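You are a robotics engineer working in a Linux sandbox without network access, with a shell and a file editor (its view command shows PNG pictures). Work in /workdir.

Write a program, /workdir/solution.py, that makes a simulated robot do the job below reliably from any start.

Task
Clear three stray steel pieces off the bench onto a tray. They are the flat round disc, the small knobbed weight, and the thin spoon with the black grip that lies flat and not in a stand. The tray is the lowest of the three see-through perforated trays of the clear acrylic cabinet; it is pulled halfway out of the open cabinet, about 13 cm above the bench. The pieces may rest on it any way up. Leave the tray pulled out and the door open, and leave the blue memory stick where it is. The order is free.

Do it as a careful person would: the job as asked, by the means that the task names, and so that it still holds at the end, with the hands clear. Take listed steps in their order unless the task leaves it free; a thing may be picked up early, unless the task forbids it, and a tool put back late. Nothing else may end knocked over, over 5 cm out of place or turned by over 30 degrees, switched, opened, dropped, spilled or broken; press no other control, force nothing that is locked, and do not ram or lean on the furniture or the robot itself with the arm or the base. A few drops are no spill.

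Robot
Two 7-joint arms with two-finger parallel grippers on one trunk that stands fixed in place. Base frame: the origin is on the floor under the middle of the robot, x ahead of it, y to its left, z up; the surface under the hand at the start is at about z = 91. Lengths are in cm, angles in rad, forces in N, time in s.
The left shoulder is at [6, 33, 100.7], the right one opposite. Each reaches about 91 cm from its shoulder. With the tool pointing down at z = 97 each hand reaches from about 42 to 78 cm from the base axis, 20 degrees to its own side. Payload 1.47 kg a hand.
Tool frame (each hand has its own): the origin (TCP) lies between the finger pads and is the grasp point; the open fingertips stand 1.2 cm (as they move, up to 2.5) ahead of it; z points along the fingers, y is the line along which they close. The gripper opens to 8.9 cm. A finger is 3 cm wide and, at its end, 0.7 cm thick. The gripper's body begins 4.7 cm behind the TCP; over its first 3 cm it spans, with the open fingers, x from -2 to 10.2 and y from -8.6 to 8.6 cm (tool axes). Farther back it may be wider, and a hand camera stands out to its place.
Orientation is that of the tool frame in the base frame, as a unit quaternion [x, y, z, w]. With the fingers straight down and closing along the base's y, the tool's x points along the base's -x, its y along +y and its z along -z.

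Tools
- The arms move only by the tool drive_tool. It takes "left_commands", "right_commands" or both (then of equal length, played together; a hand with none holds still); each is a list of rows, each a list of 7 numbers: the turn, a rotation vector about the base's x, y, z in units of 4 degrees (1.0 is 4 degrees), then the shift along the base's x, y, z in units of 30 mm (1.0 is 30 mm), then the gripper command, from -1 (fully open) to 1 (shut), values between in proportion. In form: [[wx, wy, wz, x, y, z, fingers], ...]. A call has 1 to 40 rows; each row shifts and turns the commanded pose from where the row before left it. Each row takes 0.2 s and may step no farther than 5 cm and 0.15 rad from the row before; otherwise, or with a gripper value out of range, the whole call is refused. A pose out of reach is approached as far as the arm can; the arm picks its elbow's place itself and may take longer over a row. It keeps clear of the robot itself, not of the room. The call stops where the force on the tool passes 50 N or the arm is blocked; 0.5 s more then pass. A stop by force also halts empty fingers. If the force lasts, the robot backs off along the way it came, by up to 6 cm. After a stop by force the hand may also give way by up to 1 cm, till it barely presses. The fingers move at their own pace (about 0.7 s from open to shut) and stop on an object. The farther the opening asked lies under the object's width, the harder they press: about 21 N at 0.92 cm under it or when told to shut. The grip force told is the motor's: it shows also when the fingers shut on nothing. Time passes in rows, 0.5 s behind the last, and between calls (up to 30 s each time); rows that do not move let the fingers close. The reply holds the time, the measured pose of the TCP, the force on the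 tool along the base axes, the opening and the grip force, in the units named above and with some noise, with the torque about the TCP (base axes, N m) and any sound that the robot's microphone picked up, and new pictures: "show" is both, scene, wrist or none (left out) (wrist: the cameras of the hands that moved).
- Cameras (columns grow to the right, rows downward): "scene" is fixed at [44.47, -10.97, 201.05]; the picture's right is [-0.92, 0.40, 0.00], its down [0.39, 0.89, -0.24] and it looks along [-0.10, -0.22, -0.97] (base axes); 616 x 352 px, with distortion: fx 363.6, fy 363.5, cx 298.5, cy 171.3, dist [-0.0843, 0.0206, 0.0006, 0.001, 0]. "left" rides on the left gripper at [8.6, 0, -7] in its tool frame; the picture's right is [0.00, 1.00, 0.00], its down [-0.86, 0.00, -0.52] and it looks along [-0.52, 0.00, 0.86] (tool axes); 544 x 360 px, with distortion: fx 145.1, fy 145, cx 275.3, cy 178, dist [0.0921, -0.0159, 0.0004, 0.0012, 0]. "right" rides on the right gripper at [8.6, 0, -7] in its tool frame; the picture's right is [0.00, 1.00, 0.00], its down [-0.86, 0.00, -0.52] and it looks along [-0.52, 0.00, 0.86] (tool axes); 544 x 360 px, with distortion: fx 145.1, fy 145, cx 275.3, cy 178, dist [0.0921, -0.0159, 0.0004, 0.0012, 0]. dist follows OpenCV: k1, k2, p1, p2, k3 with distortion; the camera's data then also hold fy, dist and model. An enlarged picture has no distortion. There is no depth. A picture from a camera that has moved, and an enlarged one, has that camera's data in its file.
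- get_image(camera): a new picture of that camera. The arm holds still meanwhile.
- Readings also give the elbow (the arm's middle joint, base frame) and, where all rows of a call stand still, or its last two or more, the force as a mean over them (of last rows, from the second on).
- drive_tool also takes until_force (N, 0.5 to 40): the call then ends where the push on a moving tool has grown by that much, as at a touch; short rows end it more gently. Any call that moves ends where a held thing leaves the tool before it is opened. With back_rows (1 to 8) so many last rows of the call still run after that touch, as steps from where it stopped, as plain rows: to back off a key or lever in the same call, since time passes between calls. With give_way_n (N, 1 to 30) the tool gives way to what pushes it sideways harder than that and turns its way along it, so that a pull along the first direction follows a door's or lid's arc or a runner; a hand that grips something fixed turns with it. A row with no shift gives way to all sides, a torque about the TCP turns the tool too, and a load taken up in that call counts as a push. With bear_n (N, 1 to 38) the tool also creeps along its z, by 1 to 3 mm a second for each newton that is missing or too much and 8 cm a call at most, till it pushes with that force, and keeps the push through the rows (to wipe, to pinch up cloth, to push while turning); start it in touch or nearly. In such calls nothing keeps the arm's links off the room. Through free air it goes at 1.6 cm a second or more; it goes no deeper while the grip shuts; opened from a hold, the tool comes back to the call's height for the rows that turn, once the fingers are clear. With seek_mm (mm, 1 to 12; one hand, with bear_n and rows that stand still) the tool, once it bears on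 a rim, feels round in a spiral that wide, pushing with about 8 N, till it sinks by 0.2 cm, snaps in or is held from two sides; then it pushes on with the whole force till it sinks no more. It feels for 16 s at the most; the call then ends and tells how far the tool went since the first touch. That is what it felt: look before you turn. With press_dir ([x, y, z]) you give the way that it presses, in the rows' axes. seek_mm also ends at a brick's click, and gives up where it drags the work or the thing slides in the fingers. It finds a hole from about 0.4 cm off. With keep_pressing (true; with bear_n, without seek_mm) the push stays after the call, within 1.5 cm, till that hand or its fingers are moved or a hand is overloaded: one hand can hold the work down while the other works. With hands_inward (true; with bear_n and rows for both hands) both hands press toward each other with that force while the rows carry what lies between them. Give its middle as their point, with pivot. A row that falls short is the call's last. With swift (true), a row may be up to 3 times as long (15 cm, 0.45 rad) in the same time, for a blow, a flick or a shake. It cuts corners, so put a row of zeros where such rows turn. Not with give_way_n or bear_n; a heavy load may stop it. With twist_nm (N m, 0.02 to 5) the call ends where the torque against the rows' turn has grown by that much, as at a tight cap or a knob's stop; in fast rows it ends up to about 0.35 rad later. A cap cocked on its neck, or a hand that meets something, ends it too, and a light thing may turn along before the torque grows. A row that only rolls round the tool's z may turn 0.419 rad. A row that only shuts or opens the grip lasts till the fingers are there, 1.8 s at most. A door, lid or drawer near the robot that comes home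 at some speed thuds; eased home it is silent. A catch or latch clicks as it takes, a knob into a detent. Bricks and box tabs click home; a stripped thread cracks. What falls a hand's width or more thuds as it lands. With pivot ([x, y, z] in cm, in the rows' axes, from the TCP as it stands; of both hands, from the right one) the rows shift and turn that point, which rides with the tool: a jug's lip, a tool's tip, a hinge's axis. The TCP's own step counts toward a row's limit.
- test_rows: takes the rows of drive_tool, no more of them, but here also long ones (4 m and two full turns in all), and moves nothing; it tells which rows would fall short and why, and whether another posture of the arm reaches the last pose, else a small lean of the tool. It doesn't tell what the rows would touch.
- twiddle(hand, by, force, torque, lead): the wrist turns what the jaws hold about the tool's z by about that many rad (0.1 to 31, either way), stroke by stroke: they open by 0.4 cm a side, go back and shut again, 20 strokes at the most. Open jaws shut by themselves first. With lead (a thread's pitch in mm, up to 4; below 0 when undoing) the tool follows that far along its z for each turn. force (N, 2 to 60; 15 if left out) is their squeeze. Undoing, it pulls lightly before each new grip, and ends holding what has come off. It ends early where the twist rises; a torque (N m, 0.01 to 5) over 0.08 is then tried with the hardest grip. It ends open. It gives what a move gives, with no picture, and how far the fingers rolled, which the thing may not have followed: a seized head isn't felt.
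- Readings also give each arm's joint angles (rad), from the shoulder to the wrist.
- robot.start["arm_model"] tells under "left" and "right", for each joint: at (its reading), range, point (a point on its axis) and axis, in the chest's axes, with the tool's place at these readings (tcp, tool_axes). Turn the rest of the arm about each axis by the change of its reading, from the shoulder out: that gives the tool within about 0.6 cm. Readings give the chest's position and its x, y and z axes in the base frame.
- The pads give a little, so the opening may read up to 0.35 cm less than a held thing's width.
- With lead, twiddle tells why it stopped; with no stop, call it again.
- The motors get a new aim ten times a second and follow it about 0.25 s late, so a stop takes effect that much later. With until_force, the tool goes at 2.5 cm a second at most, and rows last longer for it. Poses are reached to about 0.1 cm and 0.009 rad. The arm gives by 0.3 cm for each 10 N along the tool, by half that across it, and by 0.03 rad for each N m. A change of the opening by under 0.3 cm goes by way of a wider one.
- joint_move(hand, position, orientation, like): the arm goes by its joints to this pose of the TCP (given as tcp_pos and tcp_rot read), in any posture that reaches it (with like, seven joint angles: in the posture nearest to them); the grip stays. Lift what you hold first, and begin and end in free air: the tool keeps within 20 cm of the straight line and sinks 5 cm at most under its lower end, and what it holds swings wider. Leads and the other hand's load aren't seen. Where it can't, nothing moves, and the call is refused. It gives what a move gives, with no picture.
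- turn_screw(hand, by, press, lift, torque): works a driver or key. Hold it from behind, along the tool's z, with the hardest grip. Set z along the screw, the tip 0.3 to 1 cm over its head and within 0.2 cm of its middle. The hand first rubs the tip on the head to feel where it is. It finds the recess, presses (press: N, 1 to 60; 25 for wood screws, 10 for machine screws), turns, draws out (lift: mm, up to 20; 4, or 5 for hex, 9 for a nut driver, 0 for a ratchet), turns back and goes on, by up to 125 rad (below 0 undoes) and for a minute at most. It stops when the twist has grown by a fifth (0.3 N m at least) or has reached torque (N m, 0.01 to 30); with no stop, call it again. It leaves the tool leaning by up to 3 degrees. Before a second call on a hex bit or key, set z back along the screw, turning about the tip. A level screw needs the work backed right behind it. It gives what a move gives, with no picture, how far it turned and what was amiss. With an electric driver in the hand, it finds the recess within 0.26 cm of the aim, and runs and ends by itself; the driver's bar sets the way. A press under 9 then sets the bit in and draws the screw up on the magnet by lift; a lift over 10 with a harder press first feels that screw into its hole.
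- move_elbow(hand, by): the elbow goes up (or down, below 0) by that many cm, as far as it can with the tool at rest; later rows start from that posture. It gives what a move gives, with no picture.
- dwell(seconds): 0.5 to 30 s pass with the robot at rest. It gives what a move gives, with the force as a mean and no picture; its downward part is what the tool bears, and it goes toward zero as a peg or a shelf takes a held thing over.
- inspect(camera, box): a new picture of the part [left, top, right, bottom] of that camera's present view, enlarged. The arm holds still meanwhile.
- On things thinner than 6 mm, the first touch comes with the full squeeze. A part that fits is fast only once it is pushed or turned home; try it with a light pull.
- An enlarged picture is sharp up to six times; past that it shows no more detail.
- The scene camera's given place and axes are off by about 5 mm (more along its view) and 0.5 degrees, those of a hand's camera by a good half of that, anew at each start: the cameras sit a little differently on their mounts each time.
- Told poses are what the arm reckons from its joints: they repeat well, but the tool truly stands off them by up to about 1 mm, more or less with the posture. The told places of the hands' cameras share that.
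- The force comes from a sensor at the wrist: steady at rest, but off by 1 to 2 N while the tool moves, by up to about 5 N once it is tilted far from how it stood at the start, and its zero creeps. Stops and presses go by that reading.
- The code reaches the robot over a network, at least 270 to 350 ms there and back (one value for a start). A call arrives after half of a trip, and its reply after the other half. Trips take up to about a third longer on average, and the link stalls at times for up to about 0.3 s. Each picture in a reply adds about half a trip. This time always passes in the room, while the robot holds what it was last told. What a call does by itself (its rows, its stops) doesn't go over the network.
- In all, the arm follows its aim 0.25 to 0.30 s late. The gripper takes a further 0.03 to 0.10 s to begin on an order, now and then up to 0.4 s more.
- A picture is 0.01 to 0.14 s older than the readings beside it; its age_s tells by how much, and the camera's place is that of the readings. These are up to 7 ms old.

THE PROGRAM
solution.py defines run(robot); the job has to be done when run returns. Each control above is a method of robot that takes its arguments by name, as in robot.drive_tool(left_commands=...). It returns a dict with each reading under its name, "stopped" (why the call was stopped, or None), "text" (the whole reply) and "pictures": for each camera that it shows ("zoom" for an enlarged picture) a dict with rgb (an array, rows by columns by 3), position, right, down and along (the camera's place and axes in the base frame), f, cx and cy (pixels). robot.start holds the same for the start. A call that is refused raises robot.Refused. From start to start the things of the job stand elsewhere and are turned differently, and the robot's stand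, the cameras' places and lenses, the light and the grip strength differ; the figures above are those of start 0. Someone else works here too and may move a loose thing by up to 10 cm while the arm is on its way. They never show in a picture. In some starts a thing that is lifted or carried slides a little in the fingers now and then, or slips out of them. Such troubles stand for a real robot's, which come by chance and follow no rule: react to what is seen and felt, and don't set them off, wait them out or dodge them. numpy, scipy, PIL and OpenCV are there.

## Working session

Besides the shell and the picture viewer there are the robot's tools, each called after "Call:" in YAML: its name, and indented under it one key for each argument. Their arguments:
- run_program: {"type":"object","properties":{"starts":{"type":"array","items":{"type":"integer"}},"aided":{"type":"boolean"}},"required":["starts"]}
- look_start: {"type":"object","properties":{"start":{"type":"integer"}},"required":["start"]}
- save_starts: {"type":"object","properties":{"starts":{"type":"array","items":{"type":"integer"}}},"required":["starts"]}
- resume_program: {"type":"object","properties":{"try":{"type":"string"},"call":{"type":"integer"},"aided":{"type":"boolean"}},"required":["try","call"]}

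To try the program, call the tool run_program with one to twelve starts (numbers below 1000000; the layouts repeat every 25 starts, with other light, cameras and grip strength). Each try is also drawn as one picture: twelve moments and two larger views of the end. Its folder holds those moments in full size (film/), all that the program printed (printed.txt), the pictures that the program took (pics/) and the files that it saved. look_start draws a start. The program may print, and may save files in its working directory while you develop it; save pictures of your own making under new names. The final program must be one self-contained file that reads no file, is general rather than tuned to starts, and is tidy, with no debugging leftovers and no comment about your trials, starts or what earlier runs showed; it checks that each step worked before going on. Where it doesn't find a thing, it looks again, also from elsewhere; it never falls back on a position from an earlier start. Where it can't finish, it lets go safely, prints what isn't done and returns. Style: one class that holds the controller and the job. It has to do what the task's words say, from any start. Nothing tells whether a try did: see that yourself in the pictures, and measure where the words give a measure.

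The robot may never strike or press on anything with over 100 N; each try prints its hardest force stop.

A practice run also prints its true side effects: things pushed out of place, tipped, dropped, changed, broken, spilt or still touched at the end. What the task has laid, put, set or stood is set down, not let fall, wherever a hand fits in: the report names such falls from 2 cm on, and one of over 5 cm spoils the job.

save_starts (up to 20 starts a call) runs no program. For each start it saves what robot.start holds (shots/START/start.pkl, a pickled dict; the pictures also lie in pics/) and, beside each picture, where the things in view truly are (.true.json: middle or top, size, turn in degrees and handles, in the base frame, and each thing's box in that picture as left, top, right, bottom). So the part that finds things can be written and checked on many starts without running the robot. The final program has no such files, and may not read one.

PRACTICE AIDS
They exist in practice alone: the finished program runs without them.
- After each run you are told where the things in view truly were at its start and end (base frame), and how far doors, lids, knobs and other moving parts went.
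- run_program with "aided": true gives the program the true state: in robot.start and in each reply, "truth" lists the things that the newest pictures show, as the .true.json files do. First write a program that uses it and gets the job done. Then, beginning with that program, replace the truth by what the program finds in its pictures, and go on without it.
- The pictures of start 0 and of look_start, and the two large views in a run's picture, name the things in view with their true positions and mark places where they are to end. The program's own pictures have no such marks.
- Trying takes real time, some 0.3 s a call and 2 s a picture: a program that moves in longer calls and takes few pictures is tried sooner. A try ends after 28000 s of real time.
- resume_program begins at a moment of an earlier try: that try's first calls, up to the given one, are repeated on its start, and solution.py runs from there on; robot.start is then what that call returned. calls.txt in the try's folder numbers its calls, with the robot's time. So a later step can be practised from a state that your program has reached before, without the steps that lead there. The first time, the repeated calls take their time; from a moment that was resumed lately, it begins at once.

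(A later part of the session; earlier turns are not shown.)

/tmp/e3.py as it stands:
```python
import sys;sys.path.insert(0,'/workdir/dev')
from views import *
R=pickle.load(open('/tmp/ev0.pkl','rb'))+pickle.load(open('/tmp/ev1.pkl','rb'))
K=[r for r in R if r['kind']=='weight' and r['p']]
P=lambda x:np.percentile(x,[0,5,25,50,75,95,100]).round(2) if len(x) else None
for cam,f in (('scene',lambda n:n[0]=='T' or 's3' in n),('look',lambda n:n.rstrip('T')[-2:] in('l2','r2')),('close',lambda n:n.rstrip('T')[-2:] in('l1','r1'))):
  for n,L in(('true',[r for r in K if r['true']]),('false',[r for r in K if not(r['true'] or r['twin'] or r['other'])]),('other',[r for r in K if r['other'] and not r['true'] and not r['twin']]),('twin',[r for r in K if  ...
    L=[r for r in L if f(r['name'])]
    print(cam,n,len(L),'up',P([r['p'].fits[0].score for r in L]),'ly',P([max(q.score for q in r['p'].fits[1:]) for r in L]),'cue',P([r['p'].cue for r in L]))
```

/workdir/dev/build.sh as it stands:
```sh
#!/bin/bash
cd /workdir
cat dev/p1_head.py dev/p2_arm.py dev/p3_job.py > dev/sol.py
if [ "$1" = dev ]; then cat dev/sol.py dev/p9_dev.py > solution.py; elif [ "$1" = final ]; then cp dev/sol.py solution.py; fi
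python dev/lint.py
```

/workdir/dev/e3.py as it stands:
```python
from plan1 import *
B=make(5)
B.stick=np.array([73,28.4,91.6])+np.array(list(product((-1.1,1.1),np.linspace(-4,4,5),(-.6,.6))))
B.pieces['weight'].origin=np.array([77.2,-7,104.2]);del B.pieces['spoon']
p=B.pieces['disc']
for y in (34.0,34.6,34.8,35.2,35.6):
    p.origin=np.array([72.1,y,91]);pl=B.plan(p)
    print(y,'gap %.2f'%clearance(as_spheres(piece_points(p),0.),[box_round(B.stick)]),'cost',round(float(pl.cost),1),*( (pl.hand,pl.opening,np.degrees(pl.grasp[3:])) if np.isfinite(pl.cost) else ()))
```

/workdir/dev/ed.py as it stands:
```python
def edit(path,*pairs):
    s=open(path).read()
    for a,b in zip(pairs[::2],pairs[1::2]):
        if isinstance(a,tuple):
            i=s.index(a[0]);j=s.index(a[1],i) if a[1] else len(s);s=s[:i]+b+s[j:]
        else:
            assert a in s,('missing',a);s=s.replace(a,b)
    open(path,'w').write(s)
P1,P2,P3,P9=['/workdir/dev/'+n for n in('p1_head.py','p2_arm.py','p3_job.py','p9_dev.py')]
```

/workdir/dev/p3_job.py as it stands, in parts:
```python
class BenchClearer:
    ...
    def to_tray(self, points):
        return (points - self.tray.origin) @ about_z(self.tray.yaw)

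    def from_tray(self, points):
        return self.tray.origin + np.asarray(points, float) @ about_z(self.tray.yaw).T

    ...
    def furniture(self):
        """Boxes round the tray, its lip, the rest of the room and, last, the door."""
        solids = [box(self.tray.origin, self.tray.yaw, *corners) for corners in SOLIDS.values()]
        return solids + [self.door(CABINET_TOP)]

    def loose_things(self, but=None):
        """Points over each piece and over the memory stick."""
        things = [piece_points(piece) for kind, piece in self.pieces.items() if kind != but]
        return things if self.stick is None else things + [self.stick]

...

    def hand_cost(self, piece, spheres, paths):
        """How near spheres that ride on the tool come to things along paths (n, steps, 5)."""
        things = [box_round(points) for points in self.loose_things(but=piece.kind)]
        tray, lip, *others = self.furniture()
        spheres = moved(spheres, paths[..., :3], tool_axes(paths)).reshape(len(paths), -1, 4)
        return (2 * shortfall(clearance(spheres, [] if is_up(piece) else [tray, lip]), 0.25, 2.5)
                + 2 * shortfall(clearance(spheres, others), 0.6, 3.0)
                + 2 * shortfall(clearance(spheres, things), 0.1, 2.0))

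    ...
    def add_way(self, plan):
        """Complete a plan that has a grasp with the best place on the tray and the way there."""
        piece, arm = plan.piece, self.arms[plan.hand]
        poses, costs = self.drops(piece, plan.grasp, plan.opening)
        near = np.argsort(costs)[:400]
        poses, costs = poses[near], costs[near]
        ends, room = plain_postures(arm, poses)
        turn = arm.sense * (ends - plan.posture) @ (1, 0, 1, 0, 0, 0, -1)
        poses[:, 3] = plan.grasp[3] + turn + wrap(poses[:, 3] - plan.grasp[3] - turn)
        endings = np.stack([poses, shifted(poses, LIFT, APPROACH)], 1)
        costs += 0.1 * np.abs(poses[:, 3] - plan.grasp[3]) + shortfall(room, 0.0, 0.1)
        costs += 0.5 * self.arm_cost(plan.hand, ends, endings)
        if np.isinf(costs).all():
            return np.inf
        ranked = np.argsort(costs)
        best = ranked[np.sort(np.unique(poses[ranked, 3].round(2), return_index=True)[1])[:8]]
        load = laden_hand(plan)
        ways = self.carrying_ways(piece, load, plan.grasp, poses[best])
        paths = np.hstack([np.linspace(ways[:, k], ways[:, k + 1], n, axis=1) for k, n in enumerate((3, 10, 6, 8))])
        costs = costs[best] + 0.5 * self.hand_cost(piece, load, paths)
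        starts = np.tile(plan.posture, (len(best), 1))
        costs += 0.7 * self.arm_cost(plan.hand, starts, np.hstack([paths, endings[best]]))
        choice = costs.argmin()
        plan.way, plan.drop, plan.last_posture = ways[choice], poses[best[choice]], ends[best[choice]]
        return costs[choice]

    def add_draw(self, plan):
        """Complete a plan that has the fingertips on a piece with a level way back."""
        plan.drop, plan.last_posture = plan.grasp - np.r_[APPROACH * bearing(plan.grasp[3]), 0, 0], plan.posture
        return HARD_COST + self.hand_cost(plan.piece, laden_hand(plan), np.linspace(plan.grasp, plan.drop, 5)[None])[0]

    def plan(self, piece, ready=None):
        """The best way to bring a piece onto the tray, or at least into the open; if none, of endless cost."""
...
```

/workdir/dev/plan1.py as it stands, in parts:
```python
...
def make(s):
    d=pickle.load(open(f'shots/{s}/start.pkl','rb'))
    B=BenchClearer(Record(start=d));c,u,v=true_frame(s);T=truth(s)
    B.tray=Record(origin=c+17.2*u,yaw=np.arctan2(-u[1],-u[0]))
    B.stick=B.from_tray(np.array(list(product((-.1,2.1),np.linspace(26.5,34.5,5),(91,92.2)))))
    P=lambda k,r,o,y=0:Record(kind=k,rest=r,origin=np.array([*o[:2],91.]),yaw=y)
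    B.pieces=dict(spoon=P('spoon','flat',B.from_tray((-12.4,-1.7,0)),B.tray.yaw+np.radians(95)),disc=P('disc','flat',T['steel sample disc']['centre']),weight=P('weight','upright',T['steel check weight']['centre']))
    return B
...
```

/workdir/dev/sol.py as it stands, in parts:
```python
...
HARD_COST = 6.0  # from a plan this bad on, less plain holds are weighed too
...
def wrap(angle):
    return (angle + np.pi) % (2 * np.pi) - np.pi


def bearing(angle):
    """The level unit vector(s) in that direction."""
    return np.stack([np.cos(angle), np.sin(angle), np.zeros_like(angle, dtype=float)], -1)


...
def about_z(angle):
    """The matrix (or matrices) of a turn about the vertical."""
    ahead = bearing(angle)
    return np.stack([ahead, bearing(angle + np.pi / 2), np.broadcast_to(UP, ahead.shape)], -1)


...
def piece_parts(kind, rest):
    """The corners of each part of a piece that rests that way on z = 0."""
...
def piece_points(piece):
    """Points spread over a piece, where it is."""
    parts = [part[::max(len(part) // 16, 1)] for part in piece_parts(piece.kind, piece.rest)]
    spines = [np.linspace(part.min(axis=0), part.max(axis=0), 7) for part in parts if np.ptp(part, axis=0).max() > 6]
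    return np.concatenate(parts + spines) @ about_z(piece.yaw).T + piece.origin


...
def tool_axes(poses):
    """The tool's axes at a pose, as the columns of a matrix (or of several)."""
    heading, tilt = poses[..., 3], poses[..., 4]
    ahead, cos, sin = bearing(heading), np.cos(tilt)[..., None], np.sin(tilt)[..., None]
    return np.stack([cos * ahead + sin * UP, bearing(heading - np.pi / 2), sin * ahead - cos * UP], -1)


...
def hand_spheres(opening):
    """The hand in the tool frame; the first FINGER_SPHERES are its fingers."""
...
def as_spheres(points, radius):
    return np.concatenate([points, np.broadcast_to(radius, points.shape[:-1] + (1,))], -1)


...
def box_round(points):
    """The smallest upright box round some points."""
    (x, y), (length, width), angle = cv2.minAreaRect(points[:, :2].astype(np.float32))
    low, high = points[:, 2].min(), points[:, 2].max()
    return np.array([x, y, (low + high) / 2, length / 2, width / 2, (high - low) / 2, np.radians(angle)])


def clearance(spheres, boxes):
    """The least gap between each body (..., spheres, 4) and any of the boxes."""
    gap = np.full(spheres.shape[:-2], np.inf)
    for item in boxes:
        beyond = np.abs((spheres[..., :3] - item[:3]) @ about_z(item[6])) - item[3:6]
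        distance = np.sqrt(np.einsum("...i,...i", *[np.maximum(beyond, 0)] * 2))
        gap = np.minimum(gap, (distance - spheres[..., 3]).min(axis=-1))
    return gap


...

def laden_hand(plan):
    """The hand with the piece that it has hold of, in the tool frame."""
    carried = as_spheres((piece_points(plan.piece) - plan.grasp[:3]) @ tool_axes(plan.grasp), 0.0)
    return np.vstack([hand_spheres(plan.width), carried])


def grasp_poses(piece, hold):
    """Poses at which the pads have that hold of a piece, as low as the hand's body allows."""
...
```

```bash
cd /workdir; export OMP_NUM_THREADS=1 OPENBLAS_NUM_THREADS=1; cat dev/ed.py; cat > /tmp/ed1.py <<'EOF'
import sys;sys.path.insert(0,'/workdir/dev')
from ed import *
edit(P2,'''    """The least gap between each body (..., spheres, 4) and any of the boxes."""''','''    """The least gap between each body (..., spheres, 4) and any of the boxes; below 0, the deepest overlap."""''',
'''        distance = np.sqrt(np.einsum("...i,...i", *[np.maximum(beyond, 0)] * 2))
''','''        inside = np.minimum(np.maximum(np.maximum(beyond[..., 0], beyond[..., 1]), beyond[..., 2]), 0)
        distance = inside + np.sqrt(np.einsum("...i,...i", *[np.maximum(beyond, 0)] * 2))
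''',
'''def laden_hand(plan):
    """The hand with the piece that it has hold of, in the tool frame."""
    carried = as_spheres((piece_points(plan.piece) - plan.grasp[:3]) @ tool_axes(plan.grasp), 0.0)
    return np.vstack([hand_spheres(plan.width), carried])


''','')
edit(P3,'''    def hand_cost(self''','''    def laden_hand(self, plan):
        """The hand with its piece, in the tool frame.  A piece may stay as near to things as it already lies."""
        points = piece_points(plan.piece)
        solids = self.furniture() + [box_round(thing) for thing in self.loose_things(but=plan.piece.kind)]
        radius = min(clearance(as_spheres(points, 0.7), solids), 0)
        carried = as_spheres((points - plan.grasp[:3]) @ tool_axes(plan.grasp), radius)
        return np.vstack([hand_spheres(plan.width), carried])

    def hand_cost(self''','load = laden_hand(plan)','load = self.laden_hand(plan)',
'''        return HARD_COST + self.hand_cost(plan.piece, laden_hand(plan), np.linspace(plan.grasp, plan.drop, 5)[None])[0]
''','''        path = np.linspace(plan.grasp, plan.drop, 5)
        return HARD_COST + self.hand_cost(plan.piece, self.laden_hand(plan), path[None])[0]
''')
EOF
python /tmp/ed1.py; dev/build.sh; python dev/e3.py
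cat > dev/cover2.py <<'EOF'
from plan1 import *
def one(i):
    r=np.random.default_rng(i);s=i%25;B=make(s)
    kind,rest=[('disc','flat'),('weight','upright'),('disc','flat'),('weight','upright'),('spoon','flat')][i//25%5]
    true=B.from_tray(np.array(list(product((-.6,1.4),(27.2,33.4),(91,92.1)))))
    B.stick=B.from_tray(np.array(list(product((-.7,1.5),np.linspace(26.9,34.9,5),(91,92.2)))))
    p=B.pieces[kind];o=p.origin.copy();y=p.yaw;p.rest=rest
    while True:
        p.origin=o+r.uniform(5,10)*bearing(r.uniform(0,2*np.pi));p.yaw=y+r.uniform(-.15,.15)
        S=as_spheres(piece_points(p),0.)
        parts=[box_round(q@about_z(x.yaw).T+x.origin) for k,x in B.pieces.items() if k!=kind for q in piece_parts(k,x.rest)]
        if clearance(S,parts+[box_round(true)]+B.furniture())>.1 and B.to_tray(p.origin)[0]>-24: break
    t=time.time();k=kind;pl=B.plan(p)
    if np.isinf(pl.cost):
        for k2 in list(B.pieces):
            if k2!=kind and np.isfinite(B.plan(B.pieces[k2]).cost): del B.pieces[k2]
        pl=B.plan(p)
    return s,kind+' '+rest,B.to_tray(p.origin)[:2].round(1).tolist(),int(np.degrees(wrap(p.yaw-B.tray.yaw))),round(float(pl.cost),1),getattr(pl,'width',None),getattr(pl,'opening',None),time.time()-t
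if __name__=='__main__':
    R=list(map(one,range(int(sys.argv[1]))))
    from collections import Counter
    print(sorted(Counter((r[1],str(r[5]),str(r[6])[:3]) for r in R).items()),np.percentile([r[-1] for r in R],(50,90,100)))
    for r in sorted(R,key=lambda r:r[1]):
        if np.isinf(r[4]): print(r[:4])
EOF
time python dev/cover2.py 500
```

```text
def edit(path,*pairs):
    s=open(path).read()
    for a,b in zip(pairs[::2],pairs[1::2]):
        if isinstance(a,tuple):
            i=s.index(a[0]);j=s.index(a[1],i) if a[1] else len(s);s=s[:i]+b+s[j:]
        else:
            assert a in s,('missing',a);s=s.replace(a,b)
    open(path,'w').write(s)
P1,P2,P3,P9=['/workdir/dev/'+n for n in('p1_head.py','p2_arm.py','p3_job.py','p9_dev.py')]
long lines 0
34.0 gap -0.20 cost 1.3 left 7.8 [-45.  45.]
34.6 gap -0.20 cost 1.3 left 7.8 [-45.  45.]
34.8 gap -0.10 cost 1.3 left 7.8 [-45.  45.]
35.2 gap 0.30 cost 1.3 left 7.8 [-45.  45.]
35.6 gap 0.70 cost 1.3 left 7.8 [-45.  45.]
Still running in the background as job /tmp/bash_jobs.1000/dab94d8de772 (pid 9616).
```

```bash
J=/tmp/bash_jobs.1000/dab94d8de772; for i in $(seq 56); do [ -f $J/rc ] && break; sleep 10; done; tail -n +15 $J/stdout; cat $J/stderr
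```

```text
35.6 gap 0.70 cost 1.3 left 7.8 [-45.  45.]
[(('disc flat', '0.0', '0.0'), 4), (('disc flat', '5.0', '7.8'), 196), (('spoon flat', '2.4', '3.5'), 1), (('spoon flat', '2.4', '5.1'), 19), (('spoon flat', '3.2', '6.0'), 79), (('spoon flat', 'None', 'Non'), 1), (('weight upright', '1.54', '2.7'), 1), (('weight upright', '1.54', '4.3'), 12), (('weight upright', '2.16', '4.9'), 178), (('weight upright', 'None', 'Non'), 9)] [ 2.6  5.6 22.1]
(15, 'spoon flat', [-5.7, -6.5], 90)
(6, 'weight upright', [11.4, 9.6], 6)
(1, 'weight upright', [7.2, 2.8], 7)
(21, 'weight upright', [9.7, 6.2], 49)
(6, 'weight upright', [8.7, 5.7], -2)
(21, 'weight upright', [8.1, 9.1], 49)
(0, 'weight upright', [9.1, 4.4], 40)
(6, 'weight upright', [9.3, 1.6], 0)
(18, 'weight upright', [14.4, 14.6], 0)
(6, 'weight upright', [7.6, 8.0], 12)

real	25m43.550s
user	24m46.403s
sys	0m57.575s
```

```bash
cd /workdir; dev/build.sh dev; rm -rf runs/02[0-4]_start*/pics
```

```text
long lines 0
```

Call:
run_program:
  starts: [305,312,313,314,315,317,321,322,323,324,325,331]
  aided: true

```text
start 305: the program ran to its end; ended at 284 s after 138 calls; force stops 0; side effects: none; picture: runs/028_start305/film.png
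truly, at the start (base frame, cm): powder spoon middle [58.0, 2.0, 92.4], turned 91.0 degrees; lower acrylic shelf top [87.2, -3.4, 104.2], turned -94.0 degrees; steel sample disc middle [64.7, 36.1, 91.4], turned -148.0 degrees; steel check weight middle [53.2, 25.8, 93.0], turned 111.0 degrees; acrylic cabinet door middle [65.5, -23.9, 116.3], turned to 100.0 degrees (shut 0.0, open 100.0)
truly, at the end (base frame, cm): powder spoon middle [79.8, 7.7, 105.6], turned -173.0 degrees; lower acrylic shelf top [87.2, -3.4, 104.2], turned -94.0 degrees; steel sample disc middle [75.6, -1.9, 104.6], turned 177.0 degrees; steel check weight middle [77.2, -7.1, 106.2], turned 120.0 degrees; acrylic cabinet door middle [65.5, -23.9, 116.3], turned to 100.0 degrees (shut 0.0, open 100.0)
truly, parts that move: acrylic cabinet door turns from 0 (shut) to 100 (open) degrees: 100 at the start, 100 to 100 on the way, 100 at the end; lower acrylic tray slides from 0 (shut) to 170 (open) mm: 170 at the start, 170 to 170 on the way, 170 at the end; middle acrylic tray slides from 0 (shut) to 170 (open) mm: 0 at the start, 0 to 0 on the way, 0 at the end; top acrylic tray slides from 0 (shut) to 170 (open) mm: 0 at the start, 0 to 0 on the way, 0 at the end; green water tap turns from 0 (shut) to 180 (open) degrees: 0 at the start, 0 to 0 on the way, 0 at the end; balance power key slides from 0 (shut) to 2 (open) mm: -0 at the start, -0 to -0 on the way, -0 at the end; balance calibrate key slides from 0 (shut) to 2 (open) mm: -0 at the start, -0 to -0 on the way, -0 at the end; balance print key slides from 0 (shut) to 2 (open) mm: -0 at the start, -0 to -0 on the way, -0 at the end
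Looking again: stopped in row 14 (left hand): the held thing left the tool; the commanded pose is now the measured one
All three pieces are on the tray.

start 312: the program ran to its end; ended at 218 s after 109 calls; force stops 0; side effects: none; picture: runs/028_start312/film.png
truly, at the start (base frame, cm): powder spoon middle [53.0, -8.0, 92.4], turned 91.0 degrees; lower acrylic shelf top [82.2, -13.4, 104.2], turned -94.0 degrees; steel sample disc middle [46.3, 36.1, 91.4], turned -8.0 degrees; steel check weight middle [59.5, 19.6, 93.0], turned -101.0 degrees; acrylic cabinet door middle [60.5, -33.9, 116.3], turned to 100.0 degrees (shut 0.0, open 100.0)
truly, at the end (base frame, cm): powder spoon middle [74.8, -2.4, 105.6], turned -173.0 degrees; lower acrylic shelf top [82.2, -13.4, 104.2], turned -94.0 degrees; steel sample disc middle [74.8, -9.5, 104.6], turned -13.0 degrees; steel check weight middle [70.3, -16.9, 106.2], turned 169.0 degrees; acrylic cabinet door middle [60.5, -33.9, 116.3], turned to 100.0 degrees (shut 0.0, open 100.0)
truly, parts that move: acrylic cabinet door turns from 0 (shut) to 100 (open) degrees: 100 at the start, 100 to 100 on the way, 100 at the end; lower acrylic tray slides from 0 (shut) to 170 (open) mm: 170 at the start, 170 to 170 on the way, 170 at the end; top acrylic tray slides from 0 (shut) to 170 (open) mm: 0 at the start, 0 to 0 on the way, 0 at the end; middle acrylic tray slides from 0 (shut) to 170 (open) mm: 0 at the start, 0 to 0 on the way, 0 at the end; balance power key slides from 0 (shut) to 2 (open) mm: -0 at the start, -0 to -0 on the way, -0 at the end; balance tare key slides from 0 (shut) to 2 (open) mm: -0 at the start, -0 to -0 on the way, -0 at the end; balance calibrate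 key slides from 0 (shut) to 2 (open) mm: -0 at the start, -0 to -0 on the way, -0 at the end; balance print key slides from 0 (shut) to 2 (open) mm: -0 at the start, -0 to -0 on the way, -0 at the end
All three pieces are on the tray.

start 313: the program ran to its end; ended at 252 s after 125 calls; force stops 0; side effects: none; picture: runs/028_start313/film.png
truly, at the start (base frame, cm): powder spoon middle [58.0, -8.0, 92.4], turned 91.0 degrees; lower acrylic shelf top [87.2, -13.4, 104.2], turned -94.0 degrees; steel sample disc middle [59.2, 21.8, 91.4], turned -88.0 degrees; steel check weight middle [49.5, -2.5, 93.0], turned 146.0 degrees; acrylic cabinet door middle [65.5, -33.9, 116.3], turned to 100.0 degrees (shut 0.0, open 100.0)
truly, at the end (base frame, cm): powder spoon middle [79.9, -1.4, 105.6], turned 177.0 degrees; lower acrylic shelf top [87.2, -13.4, 104.2], turned -94.0 degrees; steel sample disc middle [74.4, -7.3, 104.6], turned -80.0 degrees; steel check weight middle [75.1, -17.2, 106.2], turned 83.0 degrees; acrylic cabinet door middle [65.5, -33.9, 116.3], turned to 100.0 degrees (shut 0.0, open 100.0)
truly, parts that move: acrylic cabinet door turns from 0 (shut) to 100 (open) degrees: 100 at the start, 100 to 100 on the way, 100 at the end; lower acrylic tray slides from 0 (shut) to 170 (open) mm: 170 at the start, 169.9 to 170 on the way, 170 at the end; middle acrylic tray slides from 0 (shut) to 170 (open) mm: 0 at the start, 0 to 0 on the way, 0 at the end; top acrylic tray slides from 0 (shut) to 170 (open) mm: 0 at the start, 0 to 0 on the way, 0 at the end; green water tap turns from 0 (shut) to 180 (open) degrees: 0 at the start, 0 to 0 on the way, 0 at the end; balance front door slides from 0 (shut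) to 160 (open) mm: 0 at the start, 0 to 0 on the way, 0 at the end
Looking again: stopped in row 15 (left hand): the held thing left the tool; the commanded pose is now the measured one
All three pieces are on the tray.

start 314: the program ran to its end; ended at 244 s after 129 calls; force stops 0; side effects: none; picture: runs/028_start314/film.png
truly, at the start (base frame, cm): powder spoon middle [43.0, -18.0, 92.4], turned 91.0 degrees; lower acrylic shelf top [72.2, -23.4, 104.2], turned -94.0 degrees; steel sample disc middle [67.7, 1.0, 91.4], turned 4.0 degrees; steel check weight middle [54.3, -19.9, 93.0], turned 92.0 degrees; acrylic cabinet door middle [50.5, -43.9, 116.3], turned to 100.0 degrees (shut 0.0, open 100.0); blue memory stick middle [58.0, 7.8, 91.5], turned -90.0 degrees
truly, at the end (base frame, cm): powder spoon middle [64.5, -12.7, 105.6], turned -173.0 degrees; lower acrylic shelf top [72.2, -23.4, 104.2], turned -94.0 degrees; steel sample disc middle [64.6, -20.1, 104.6], turned 0.0 degrees; steel check weight middle [60.0, -27.2, 106.2], turned 103.0 degrees; acrylic cabinet door middle [50.5, -43.9, 116.3], turned to 100.0 degrees (shut 0.0, open 100.0)
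truly, parts that move: acrylic cabinet door turns from 0 (shut) to 100 (open) degrees: 100 at the start, 100 to 100 on the way, 100 at the end; balance front door slides from 0 (shut) to 160 (open) mm: 0 at the start, 0 to 0 on the way, 0 at the end; balance power key slides from 0 (shut) to 2 (open) mm: -0 at the start, -0 to -0 on the way, -0 at the end; lower acrylic tray slides from 0 (shut) to 170 (open) mm: 170 at the start, 170 to 170 on the way, 170 at the end; top acrylic tray slides from 0 (shut) to 170 (open) mm: 0 at the start, 0 to 0 on the way, 0 at the end; middle acrylic tray slides from 0 (shut) to 170 (open) mm: 0 at the start, 0 to 0 on the way, 0 at the end; balance tare key slides from 0 (shut) to 2 (open) mm: -0 at the start, -0 to -0 on the way, -0 at the end; weighing pan slides from 0 (shut) to 3 (open) mm: 0 at the start, 0 to 0 on the way, 0 at the end
All three pieces are on the tray.

start 315: the program ran to its end; ended at 253 s after 127 calls; force stops 0; side effects: none; picture: runs/028_start315/film.png
truly, at the start (base frame, cm): powder spoon middle [71.4, 3.6, 92.4], turned 136.0 degrees; lower acrylic shelf top [95.9, 20.4, 104.2], turned -49.0 degrees; steel sample disc middle [70.3, 41.9, 91.4], turned 44.0 degrees; steel check weight middle [73.1, 27.0, 93.0], turned -29.0 degrees
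truly, at the end (base frame, cm): powder spoon middle [82.2, 23.9, 105.6], turned -139.0 degrees; lower acrylic shelf top [95.9, 20.4, 104.2], turned -49.0 degrees; steel sample disc middle [86.6, 16.2, 104.6], turned 25.0 degrees; steel check weight middle [90.1, 9.1, 106.2], turned 11.0 degrees; balance front door middle [33.3, 71.6, 109.9], slid to 0.0 (shut 0.0, open 16.0); glass funnel middle [39.5, 78.9, 118.2], turned -45.0 degrees; black funnel holder middle [39.5, 78.9, 122.7], turned -45.0 degrees; balance power key middle [48.2, 61.7, 95.9], slid to -0.0 (shut 0.0, open 0.2)
truly, parts that move: balance front door slides from 0 (shut) to 160 (open) mm: 0 at the start, 0 to 0 on the way, 0 at the end; balance power key slides from 0 (shut) to 2 (open) mm: -0 at the start, -0 to -0 on the way, -0 at the end; acrylic cabinet door turns from 0 (shut) to 100 (open) degrees: 100 at the start, 100 to 100 on the way, 100 at the end; lower acrylic tray slides from 0 (shut) to 170 (open) mm: 170 at the start, 170 to 170 on the way, 170 at the end; middle acrylic tray slides from 0 (shut) to 170 (open) mm: 0 at the start, 0 to 0 on the way, 0 at the end; top acrylic tray slides from 0 (shut) to 170 (open) mm: 0 at the start, 0 to 0 on the way, 0 at the end; balance tare key slides from 0 (shut) to 2 (open) mm: -0 at the start, -0 to -0 on the way, -0 at the end; balance calibrate key slides from 0 (shut) to 2 (open) mm: -0 at the start, -0 to -0 on the way, -0 at the end
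All three pieces are on the tray.

start 317: the program ran to its end; ended at 270 s after 111 calls; force stops 0; side effects: none; picture: runs/028_start317/film.png
truly, at the start (base frame, cm): powder spoon middle [38.9, -36.1, 92.4], turned 46.0 degrees; lower acrylic shelf top [55.8, -60.6, 104.2], turned -139.0 degrees; steel sample disc middle [71.6, 2.4, 91.4], turned 136.0 degrees; steel check weight middle [60.0, -3.9, 93.0], turned -130.0 degrees; acrylic cabinet door middle [25.9, -59.7, 116.3], turned to 100.0 degrees (shut 0.0, open 100.0)
truly, at the end (base frame, cm): powder spoon middle [59.4, -46.7, 105.6], turned 131.0 degrees; lower acrylic shelf top [55.8, -60.6, 104.2], turned -139.0 degrees; steel sample disc middle [52.1, -48.1, 104.6], turned 118.0 degrees; steel check weight middle [44.7, -54.5, 106.2], turned -134.0 degrees; acrylic cabinet door middle [25.9, -59.7, 116.3], turned to 100.0 degrees (shut 0.0, open 100.0); lower acrylic tray middle [55.2, -60.0, 103.9], slid to 17.0 (shut 0.0, open 17.0)
truly, parts that move: acrylic cabinet door turns from 0 (shut) to 100 (open) degrees: 100 at the start, 100 to 100 on the way, 100 at the end; lower acrylic tray slides from 0 (shut) to 170 (open) mm: 170 at the start, 170 to 170 on the way, 170 at the end; middle acrylic tray slides from 0 (shut) to 170 (open) mm: 0 at the start, 0 to 0 on the way, 0 at the end; top acrylic tray slides from 0 (shut) to 170 (open) mm: 0 at the start, 0 to 0 on the way, 0 at the end; balance power key slides from 0 (shut) to 2 (open) mm: -0 at the start, -0 to -0 on the way, -0 at the end; balance tare key slides from 0 (shut) to 2 (open) mm: -0 at the start, -0 to -0 on the way, -0 at the end; green water tap turns from 0 (shut) to 180 (open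) degrees: 0 at the start, 0 to 0 on the way, 0 at the end; balance calibrate key slides from 0 (shut) to 2 (open) mm: -0 at the start, -0 to -0 on the way, -0 at the end
All three pieces are on the tray.

start 321: the program ran to its end; ended at 362 s after 159 calls; force stops 0; side effects: none; picture: runs/028_start321/film.png
truly, at the start (base frame, cm): powder spoon middle [38.9, -36.1, 92.4], turned 46.0 degrees; lower acrylic shelf top [55.8, -60.6, 104.2], turned -139.0 degrees; steel sample disc middle [79.3, -27.2, 91.4], turned 175.0 degrees; steel check weight middle [56.4, -42.3, 93.0], turned 137.0 degrees; acrylic cabinet door middle [25.9, -59.7, 116.3], turned to 100.0 degrees (shut 0.0, open 100.0)
truly, at the end (base frame, cm): powder spoon middle [53.9, -46.3, 105.6], turned -39.0 degrees; lower acrylic shelf top [55.8, -60.6, 104.2], turned -139.0 degrees; steel sample disc middle [54.5, -54.7, 104.6], turned -175.0 degrees; steel check weight middle [44.4, -54.2, 106.2], turned 117.0 degrees; acrylic cabinet door middle [25.9, -59.7, 116.3], turned to 100.0 degrees (shut 0.0, open 100.0); lower acrylic tray middle [55.2, -60.0, 103.9], slid to 17.0 (shut 0.0, open 17.0)
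truly, parts that move: acrylic cabinet door turns from 0 (shut) to 100 (open) degrees: 100 at the start, 100 to 100 on the way, 100 at the end; lower acrylic tray slides from 0 (shut) to 170 (open) mm: 170 at the start, 170 to 170 on the way, 170 at the end; top acrylic tray slides from 0 (shut) to 170 (open) mm: 0 at the start, 0 to 0 on the way, 0 at the end; middle acrylic tray slides from 0 (shut) to 170 (open) mm: 0 at the start, 0 to 0 on the way, 0 at the end; balance power key slides from 0 (shut) to 2 (open) mm: -0 at the start, -0 to -0 on the way, -0 at the end; balance tare key slides from 0 (shut) to 2 (open) mm: -0 at the start, -0 to -0 on the way, -0 at the end; balance calibrate key slides from 0 (shut) to 2 (open) mm: -0 at the start, -0 to -0 on the way, -0 at the end; balance print key slides from 0 (shut) to 2 (open) mm: -0 at the start, -0 to -0 on the way, -0 at the end
Looking again: the fingers missed the disc
All three pieces are on the tray.

start 322: the program ran to its end; ended at 214 s after 107 calls; force stops 0; side effects: none; picture: runs/028_start322/film.png
truly, at the start (base frame, cm): powder spoon middle [58.0, -3.0, 92.4], turned 91.0 degrees; lower acrylic shelf top [87.2, -8.4, 104.2], turned -94.0 degrees; steel sample disc middle [51.3, 20.7, 91.4], turned 28.0 degrees; steel check weight middle [66.9, -4.8, 93.0], turned -151.0 degrees; acrylic cabinet door middle [65.5, -28.9, 116.3], turned to 100.0 degrees (shut 0.0, open 100.0)
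truly, at the end (base frame, cm): powder spoon middle [79.7, 2.5, 105.6], turned -173.0 degrees; lower acrylic shelf top [87.2, -8.4, 104.2], turned -94.0 degrees; steel sample disc middle [77.8, -4.7, 104.6], turned 25.0 degrees; steel check weight middle [75.1, -12.2, 106.2], turned -154.0 degrees; acrylic cabinet door middle [65.5, -28.9, 116.3], turned to 100.0 degrees (shut 0.0, open 100.0)
truly, parts that move: acrylic cabinet door turns from 0 (shut) to 100 (open) degrees: 100 at the start, 100 to 100 on the way, 100 at the end; lower acrylic tray slides from 0 (shut) to 170 (open) mm: 170 at the start, 170 to 170 on the way, 170 at the end; middle acrylic tray slides from 0 (shut) to 170 (open) mm: 0 at the start, 0 to 0 on the way, 0 at the end; top acrylic tray slides from 0 (shut) to 170 (open) mm: 0 at the start, 0 to 0 on the way, 0 at the end; balance power key slides from 0 (shut) to 2 (open) mm: -0 at the start, -0 to -0 on the way, -0 at the end; balance tare key slides from 0 (shut) to 2 (open) mm: -0 at the start, -0 to -0 on the way, -0 at the end; balance front door slides from 0 (shut) to 160 (open) mm: 0 at the start, 0 to 0 on the way, 0 at the end; balance calibrate key slides from 0 (shut) to 2 (open) mm: -0 at the start, -0 to -0 on the way, -0 at the end
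All three pieces are on the tray.

start 323: the program ran to its end; ended at 236 s after 109 calls; force stops 0; side effects: none; picture: runs/028_start323/film.png
truly, at the start (base frame, cm): powder spoon middle [58.0, -8.0, 92.4], turned 91.0 degrees; lower acrylic shelf top [87.2, -13.4, 104.2], turned -94.0 degrees; steel sample disc middle [57.1, 10.1, 91.4], turned -142.0 degrees; steel check weight middle [59.5, 25.6, 93.0], turned -111.0 degrees; acrylic cabinet door middle [65.5, -33.9, 116.3], turned to 100.0 degrees (shut 0.0, open 100.0)
truly, at the end (base frame, cm): powder spoon middle [80.3, -1.3, 105.6], turned 177.0 degrees; lower acrylic shelf top [87.2, -13.4, 104.2], turned -94.0 degrees; steel sample disc middle [76.0, -9.7, 104.6], turned -131.0 degrees; steel check weight middle [77.3, -17.3, 106.2], turned 170.0 degrees; acrylic cabinet door middle [65.5, -33.9, 116.3], turned to 100.0 degrees (shut 0.0, open 100.0)
truly, parts that move: acrylic cabinet door turns from 0 (shut) to 100 (open) degrees: 100 at the start, 100 to 100 on the way, 100 at the end; lower acrylic tray slides from 0 (shut) to 170 (open) mm: 170 at the start, 170 to 170 on the way, 170 at the end; middle acrylic tray slides from 0 (shut) to 170 (open) mm: 0 at the start, 0 to 0 on the way, 0 at the end; top acrylic tray slides from 0 (shut) to 170 (open) mm: 0 at the start, 0 to 0 on the way, 0 at the end; balance power key slides from 0 (shut) to 2 (open) mm: -0 at the start, -0 to -0 on the way, -0 at the end; balance tare key slides from 0 (shut) to 2 (open) mm: -0 at the start, -0 to -0 on the way, -0 at the end; balance calibrate key slides from 0 (shut) to 2 (open) mm: -0 at the start, -0 to -0 on the way, -0 at the end; green water tap turns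 from 0 (shut) to 180 (open) degrees: 0 at the start, 0 to 0 on the way, 0 at the end
All three pieces are on the tray.

start 324: the program ran to its end; ended at 242 s after 107 calls; force stops 0; side effects: none; picture: runs/028_start324/film.png
truly, at the start (base frame, cm): powder spoon middle [35.3, -39.6, 92.4], turned 46.0 degrees; lower acrylic shelf top [52.2, -64.1, 104.2], turned -139.0 degrees; steel sample disc middle [77.9, -23.6, 91.4], turned -171.0 degrees; steel check weight middle [41.9, -39.0, 93.0], turned -143.0 degrees; acrylic cabinet door middle [22.3, -63.2, 116.3], turned to 100.0 degrees (shut 0.0, open 100.0); lower acrylic tray middle [51.7, -63.5, 103.9], slid to 17.0 (shut 0.0, open 17.0); top acrylic tray middle [62.8, -76.3, 127.9], slid to 0.0 (shut 0.0, open 17.0); middle acrylic tray middle [62.8, -76.3, 116.1], slid to 0.0 (shut 0.0, open 17.0); clear acrylic cabinet middle [63.4, -76.9, 116.0], turned -139.0 degrees; black dust blower middle [38.0, -84.4, 98.0], turned -135.0 degrees
truly, at the end (base frame, cm): powder spoon middle [58.8, -51.9, 105.6], turned -71.0 degrees; lower acrylic shelf top [52.2, -64.1, 104.2], turned -139.0 degrees; steel sample disc middle [48.0, -54.6, 104.6], turned 178.0 degrees; steel check weight middle [41.1, -58.0, 106.2], turned 94.0 degrees; acrylic cabinet door middle [22.3, -63.2, 116.3], turned to 100.0 degrees (shut 0.0, open 100.0); lower acrylic tray middle [51.7, -63.5, 103.9], slid to 16.99 (shut 0.0, open 17.0)
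truly, parts that move: acrylic cabinet door turns from 0 (shut) to 100 (open) degrees: 100 at the start, 100 to 100 on the way, 100 at the end; lower acrylic tray slides from 0 (shut) to 170 (open) mm: 170 at the start, 169.9 to 170 on the way, 169.9 at the end; top acrylic tray slides from 0 (shut) to 170 (open) mm: 0 at the start, 0 to 0 on the way, 0 at the end; middle acrylic tray slides from 0 (shut) to 170 (open) mm: 0 at the start, 0 to 0 on the way, 0 at the end; balance power key slides from 0 (shut) to 2 (open) mm: -0 at the start, -0 to -0 on the way, -0 at the end; balance tare key slides from 0 (shut) to 2 (open) mm: -0 at the start, -0 to -0 on the way, -0 at the end; balance calibrate key slides from 0 (shut) to 2 (open) mm: -0 at the start, -0 to -0 on the way, -0 at the end; balance print key slides from 0 (shut) to 2 (open) mm: -0 at the start, -0 to -0 on the way, -0 at the end
All three pieces are on the tray.

start 325: the program ran to its end; ended at 239 s after 105 calls; force stops 0; side effects: none; picture: runs/028_start325/film.png
truly, at the start (base frame, cm): powder spoon middle [35.4, -39.6, 92.4], turned 46.0 degrees; lower acrylic shelf top [52.2, -64.1, 104.2], turned -139.0 degrees; steel sample disc middle [53.2, -13.2, 91.4], turned 144.0 degrees; steel check weight middle [47.3, -45.9, 93.0], turned -137.0 degrees; acrylic cabinet door middle [22.3, -63.2, 116.3], turned to 100.0 degrees (shut 0.0, open 100.0); lower acrylic tray middle [51.7, -63.5, 103.9], slid to 17.0 (shut 0.0, open 17.0)
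truly, at the end (base frame, cm): powder spoon middle [58.9, -52.2, 105.6], turned -72.0 degrees; lower acrylic shelf top [52.2, -64.1, 104.2], turned -139.0 degrees; steel sample disc middle [48.1, -55.0, 104.6], turned 95.0 degrees; steel check weight middle [44.0, -61.7, 106.2], turned -156.0 degrees; acrylic cabinet door middle [22.3, -63.2, 116.3], turned to 100.0 degrees (shut 0.0, open 100.0); lower acrylic tray middle [51.7, -63.5, 103.9], slid to 16.99 (shut 0.0, open 17.0)
truly, parts that move: acrylic cabinet door turns from 0 (shut) to 100 (open) degrees: 100 at the start, 100 to 100 on the way, 100 at the end; lower acrylic tray slides from 0 (shut) to 170 (open) mm: 170 at the start, 169.9 to 170 on the way, 169.9 at the end; top acrylic tray slides from 0 (shut) to 170 (open) mm: 0 at the start, 0 to 0 on the way, 0 at the end; middle acrylic tray slides from 0 (shut) to 170 (open) mm: 0 at the start, 0 to 0 on the way, 0 at the end; balance power key slides from 0 (shut) to 2 (open) mm: -0 at the start, -0 to -0 on the way, -0 at the end; green water tap turns from 0 (shut) to 180 (open) degrees: 0 at the start, 0 to 0 on the way, 0 at the end
Looking again: the hand's camera doesn't make out the weight on the tray
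All three pieces are on the tray.

start 331: the program ran to its end; ended at 339 s after 172 calls; force stops 0; side effects: none; picture: runs/028_start331/film.png
truly, at the start (base frame, cm): powder spoon middle [58.0, -3.0, 92.4], turned 91.0 degrees; lower acrylic shelf top [87.2, -8.4, 104.2], turned -94.0 degrees; steel sample disc middle [69.6, 15.1, 91.4], turned -20.0 degrees; steel check weight middle [73.4, -2.3, 93.0], turned 173.0 degrees; acrylic cabinet door middle [65.5, -28.9, 116.3], turned to 100.0 degrees (shut 0.0, open 100.0)
truly, at the end (base frame, cm): powder spoon middle [79.9, 2.8, 105.6], turned -173.0 degrees; lower acrylic shelf top [87.2, -8.4, 104.2], turned -94.0 degrees; steel sample disc middle [78.0, -4.5, 104.6], turned -55.0 degrees; steel check weight middle [77.4, -12.2, 106.2], turned 168.0 degrees; acrylic cabinet door middle [65.5, -28.9, 116.3], turned to 100.0 degrees (shut 0.0, open 100.0)
truly, parts that move: acrylic cabinet door turns from 0 (shut) to 100 (open) degrees: 100 at the start, 100 to 100 on the way, 100 at the end; lower acrylic tray slides from 0 (shut) to 170 (open) mm: 170 at the start, 170 to 170 on the way, 170 at the end; top acrylic tray slides from 0 (shut) to 170 (open) mm: 0 at the start, 0 to 0 on the way, 0 at the end; middle acrylic tray slides from 0 (shut) to 170 (open) mm: 0 at the start, 0 to 0 on the way, 0 at the end; balance power key slides from 0 (shut) to 2 (open) mm: -0 at the start, -0 to -0 on the way, -0 at the end; balance tare key slides from 0 (shut) to 2 (open) mm: -0 at the start, -0 to -0 on the way, -0 at the end; balance print key slides from 0 (shut) to 2 (open) mm: -0 at the start, -0 to -0 on the way, -0 at the end
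Looking again: the weight has slid in the fingers
All three pieces are on the tray.
```

```bash
cd /workdir; python - <<'EOF'
import glob,re,numpy as np
n=0;car=0
for f in sorted(glob.glob('runs/0[12]*/log.txt')):
    L=open(f).read().split('\n');o=None;n+=1
    for i,l in enumerate(L):
        m=re.match(r'tray .*origin=array\(\[([^\]]*)\]\), yaw=np.float64\(([^)]*)\)',l)
        if m: o=np.array(eval(m[1]));y=float(m[2]);R=np.array([[np.cos(y),-np.sin(y),0],[np.sin(y),np.cos(y),0],[0,0,1]])
        if l.startswith('pick'): pk=l.split()[1];car+=1
        if o is not None and l.startswith('TROUBLE') and ('held thing' in l or "isn't in the" in l):
            j=max(k for k in range(i) if L[k].startswith('    #') and ('held thing' in L[k] or 'held' not in l))
            tcp=np.array(re.search(r'\[([^\]]*)\]',L[j])[1].split(),float)[:3]
            ev=[x for x in L[j:i+25] if '~' in x and pk in x]
            if not ev: print(f[5:17],pk,((tcp-o)@R).round(0),'no move');continue
            e=[x for x in ev if eval(re.findall(r'\[[^\]]*\]',x)[1])[2]<98 or 1][min(1,len(ev)-1)]
            b=np.array(eval(re.findall(r'\[[^\]]*\]',e)[1]))
            print(f[5:17],pk,((tcp-o)@R).round(0),'->',((b-o)@R).round(0),round(np.linalg.norm((b-tcp)[:2])))
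print(n,car)
EOF
grep -v "^    #" runs/028_start331/log.txt | grep -v "view\|from \[" | cut -c1-170 | sed -n 4,22p
```

```text
011_start0/l disc [ -5.  19. 110.] -> [ 4. 24. 92.] 10
011_start21/ disc [  6.  17. 110.] -> [12. 46. 91.] 29
012_start13/ disc [-12.  33.  94.] -> [-11.  34.  92.] 1
012_start13/ disc [ -9.  21. 101.] -> [-7. 22. 92.] 2
012_start18/ disc [ -3.   9. 110.] -> [ 6. 11. 91.] 9
013_start11/ disc [ 3. 25. 97.] -> [ 3. 22. 91.] 3
013_start16/ disc [-8. 21. 97.] -> [-6. 21. 91.] 2
013_start16/ disc [-10.  23.  97.] -> [-14.  21.  98.] 5
013_start19/ weight [ -2.  26. 101.] -> [-1. 30. 92.] 5
013_start7/l disc [-12.  44.  97.] -> [-12.  48.  98.] 4
013_start8/l disc [ -7.  17. 102.] -> [-14.  11. 100.] 9
017_start18/ disc [-5. 10. 97.] -> [-6. 10. 91.] 1
017_start18/ disc [-5. 10. 95.] -> [-7. 12. 91.] 2
017_start18/ disc [-8. 13. 98.] -> [-9. 12. 91.] 1
018_start46/ disc [ 5. 38. 98.] -> [ 6. 38. 91.] 1
018_start46/ disc [  7.   3. 110.] -> [  7.   4. 105.] 2
018_start48/ disc [ -7.  12. 109.] -> [-7. 12. 91.] 0
019_start101 weight [-6.  9. 98.] no move
019_start110 disc [  4.   9. 115.] no move
019_start111 weight [-10.  17. 103.] no move
023_start127 disc [-15.  18.  95.] no move
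023_start146 disc [ 6. 40. 96.] no move
023_start146 disc [  5.  39. 100.] -> [ 5. 39. 91.] 1
023_start150 weight [-5.  9. 98.] -> [-10.  11. 101.] 5
025_start215 disc [ 13.  30. 101.] -> [ 9. 33. 98.] 5
025_start219 disc [-27.  12. 101.] -> [-58.  15.   5.] 31
025_start219 spoon [-13.   6. 100.] -> [-11.   1.  97.] 5
025_start221 weight [-4. 15. 97.] -> [-1. 12. 93.] 4
026_start219 disc [-21.  12. 101.] -> [-20.  12.  91.] 1
026_start219 disc [ -9.   8. 105.] -> [-13.   4.  91.] 6
026_start269 disc [-21.  11.  97.] no move
028_start305 disc [-11.  37.  99.] -> [-9. 37. 91.] 2
028_start313 disc [  5.   5. 110.] -> [  5.   6. 105.] 1
103 339
identify 10s spoon flat [-12.1  -1.6  91. ] y93 s0.65 err[0.1 0.1 0. ] | disc flat [-2.2 22.4 91. ] y3 s0.81 err[0.1 0.2 0. ] stick [ 0.76 30.84]
identify 5s spoon flat [-12.1  -1.6  91. ] y93 s0.67 err[0.1 0.1 0. ] | disc flat [-2.3 22.  91. ] y3 s1.30 err[-0.1 -0.1  0. ] | weight upright [ 2.8  4.9 91. ] y3 s0.05
identify 5s spoon flat [-12.1  -1.6  91. ] y93 s0.96 err[0.1 0.1 0. ] | disc flat [-2.3 22.  91. ] y3 s1.78 err[-0.1 -0.1  0. ] | weight upright [ 2.8  4.9 91. ] y3 s0.29
close disc flat [-2.2 22.  91. ] y3 s0.43 err[-0.  -0.1  0. ]
pick disc left w5.0/7.8 cost 0.9 h19>-15 t45 [69.05 14.81 93.65] [ 77.35  -4.47 106.85]
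      ~ steel sample disc [69.7, 15.2, 91.4] -> [63.5, 13.4, 98.3] 1 -20.0
      ~ steel sample disc [63.5, 13.4, 98.3] -> [65.4, 11.0, 98.4] 0 -25.0
      ~ steel sample disc [65.4, 11.0, 98.4] -> [78.0, -4.5, 107.5] 0 -54.0
      ~ steel sample disc [78.0, -4.5, 107.5] -> [78.0, -4.5, 104.6] 0 -55.0
close disc flat [  7.5   3.1 104.2] y3 s0.44 err[ 0.  -0.1  0. ]
close spoon flat [-12.2  -1.7  91. ] y94 s0.36 err[ 0. -0.  0.]
pick spoon left w3.2/6.0 cost 1.8 h-86>0 t55 [58.02 -6.97 93.97] [ 83.84   2.46 107.17]
      ~ powder spoon [58.0, -3.0, 92.4] -> [58.5, 4.5, 98.3] 90 110.0
      ~ powder spoon [58.5, 4.5, 98.3] -> [61.0, 4.4, 98.3] 90 29.0
      ~ powder spoon [61.0, 4.4, 98.3] -> [80.0, 2.8, 109.8] 90 -148.0
      ~ powder spoon [80.0, 2.8, 109.8] -> [79.9, 2.8, 105.6] 90 2.0
close spoon flat [ 13.9  10.6 104.2] y-179 s0.39 err[ 0. -0.  0.]
close weight upright [ 2.7  5.  91. ] y3 s0.28 err[-0. -0. -0.]
pick weight left w2.2/5.0 cost 1.6 h4>-15 t75 [72.14 -2.34 94.64] [ 78.31 -11.88 107.84]
```

Call:
resume_program:
  try: "027_start305"
  call: 73
  aided: true

```text
start 305: the program ran to its end; ended at 309 s after 90 calls; force stops 0; side effects: none; picture: runs/029_start305/film.png
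truly, at the start (base frame, cm): powder spoon middle [58.0, 2.0, 92.4], turned 91.0 degrees; lower acrylic shelf top [87.2, -3.4, 104.2], turned -94.0 degrees; steel sample disc middle [64.7, 36.1, 91.4], turned -148.0 degrees; steel check weight middle [53.2, 25.8, 93.0], turned 111.0 degrees; acrylic cabinet door middle [65.5, -23.9, 116.3], turned to 100.0 degrees (shut 0.0, open 100.0)
truly, at the end (base frame, cm): powder spoon middle [79.8, 7.8, 105.6], turned -173.0 degrees; lower acrylic shelf top [87.2, -3.4, 104.2], turned -94.0 degrees; steel sample disc middle [77.7, 0.5, 104.6], turned -148.0 degrees; steel check weight middle [77.2, -7.0, 106.2], turned 120.0 degrees; acrylic cabinet door middle [65.5, -23.9, 116.3], turned to 100.0 degrees (shut 0.0, open 100.0)
truly, parts that move: acrylic cabinet door turns from 0 (shut) to 100 (open) degrees: 100 at the start, 100 to 100 on the way, 100 at the end; lower acrylic tray slides from 0 (shut) to 170 (open) mm: 170 at the start, 170 to 170 on the way, 170 at the end; middle acrylic tray slides from 0 (shut) to 170 (open) mm: 0 at the start, 0 to 0 on the way, 0 at the end; top acrylic tray slides from 0 (shut) to 170 (open) mm: 0 at the start, 0 to 0 on the way, 0 at the end; green water tap turns from 0 (shut) to 180 (open) degrees: 0 at the start, 0 to 0 on the way, 0 at the end; balance tare key slides from 0 (shut) to 2 (open) mm: -0 at the start, -0 to -0 on the way, -0 at the end; balance calibrate key slides from 0 (shut) to 2 (open) mm: -0 at the start, -0 to -0 on the way, -0 at the end; balance print key slides from 0 (shut) to 2 (open) mm: -0 at the start, -0 to -0 on the way, -0 at the end
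All three pieces are on the tray.
```

```bash
cd /workdir; grep -v "^    #" runs/029_start305/log.txt | grep -v "view\|from \[\|~ powder" | cut -c1-230; cp -r runs/029_start305/film /tmp/f29; ls /tmp/f29
```

```text
cam {'left': array([-0.06,  0.04,  0.28]), 'right': array([-0.15,  0.04,  0.6 ])}
tray namespace(score=0.5996428727598335, origin=array([70.93, -2.47,  0.  ]), yaw=np.float64(-0.06312474085769777))
refined 0.67 [-0.78  0.28  0.  ] shelf [ 17.09  -0.1  104.2 ] -3.8
identify 6s spoon flat [-12.1  -1.7  91. ] y94 s0.70 err[-0.1 -0.1  0. ] | disc flat [-0.6 37.3 91. ] y3 s0.56 err[-0.   0.3  0. ] | weight upright [  7.4  -4.2 104.2] y3 s0.81 err[ 0.   0.1 -0. ] stick [ 0.76 31.03]
close disc flat [-0.4 36.9 91. ] y3 s0.47 err[ 0.1 -0.1  0. ]
pick disc left w5.0/7.8 cost 1.3 h-41>-45 t45 [71.79 35.11 93.65] [ 77.37   0.76 106.85]
      ~ steel sample disc [72.2, 34.9, 91.4] -> [67.7, 39.3, 98.2] 1 -143.0
      ~ steel sample disc [67.7, 39.3, 98.2] -> [71.7, 23.6, 98.4] 0 -144.0
      ~ steel sample disc [71.7, 23.6, 98.4] -> [77.7, 0.4, 107.1] 0 -148.0
      ~ steel sample disc [77.7, 0.4, 107.1] -> [77.7, 0.4, 104.6] 0 -148.0
close disc flat [  7.4   3.1 104.2] y3 s0.48 err[ 0.  -0.1  0. ]
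close spoon flat [-12.1  -1.8  91. ] y94 s0.41 err[-0.  -0.1  0. ]
pick spoon left w3.2/6.0 cost 1.7 h-86>0 t55 [57.99 -2.09 93.97] [ 83.69   7.45 107.17]
close spoon flat [ 14.   10.6 104.2] y179 s0.44 err[ 0.1 -0.   0. ]
refined 0.65 [-0.73  0.34  0.  ] shelf [ 17.03  -0.1  104.2 ] -4.0
identify 6s spoon flat [ 14.1  10.7 104.2] y179 s0.67 err[0.2 0.1 0. ] | disc flat [  7.4   3.2 104.2] y4 s0.99 err[0.1 0.  0. ] | weight upright [  7.4  -4.2 104.2] y4 s0.75 err[ 0.1  0.1 -0. ] stick [ 0.63 31.02]
end real 194 cpu 47 sim 304
00_0s.png
01_21s.png
02_37s.png
03_68s.png
04_91s.png
05_118s.png
06_140s.png
07_163s.png
08_193s.png
09_231s.png
10_273s.png
11_309s.png
```

```bash
cd /workdir; dev/build.sh final; cp solution.py dev/solution_final_d.py; grep -c "open(\|pickle\|truth" solution.py; python -c "import solution"
```

```text
long lines 0
0
```

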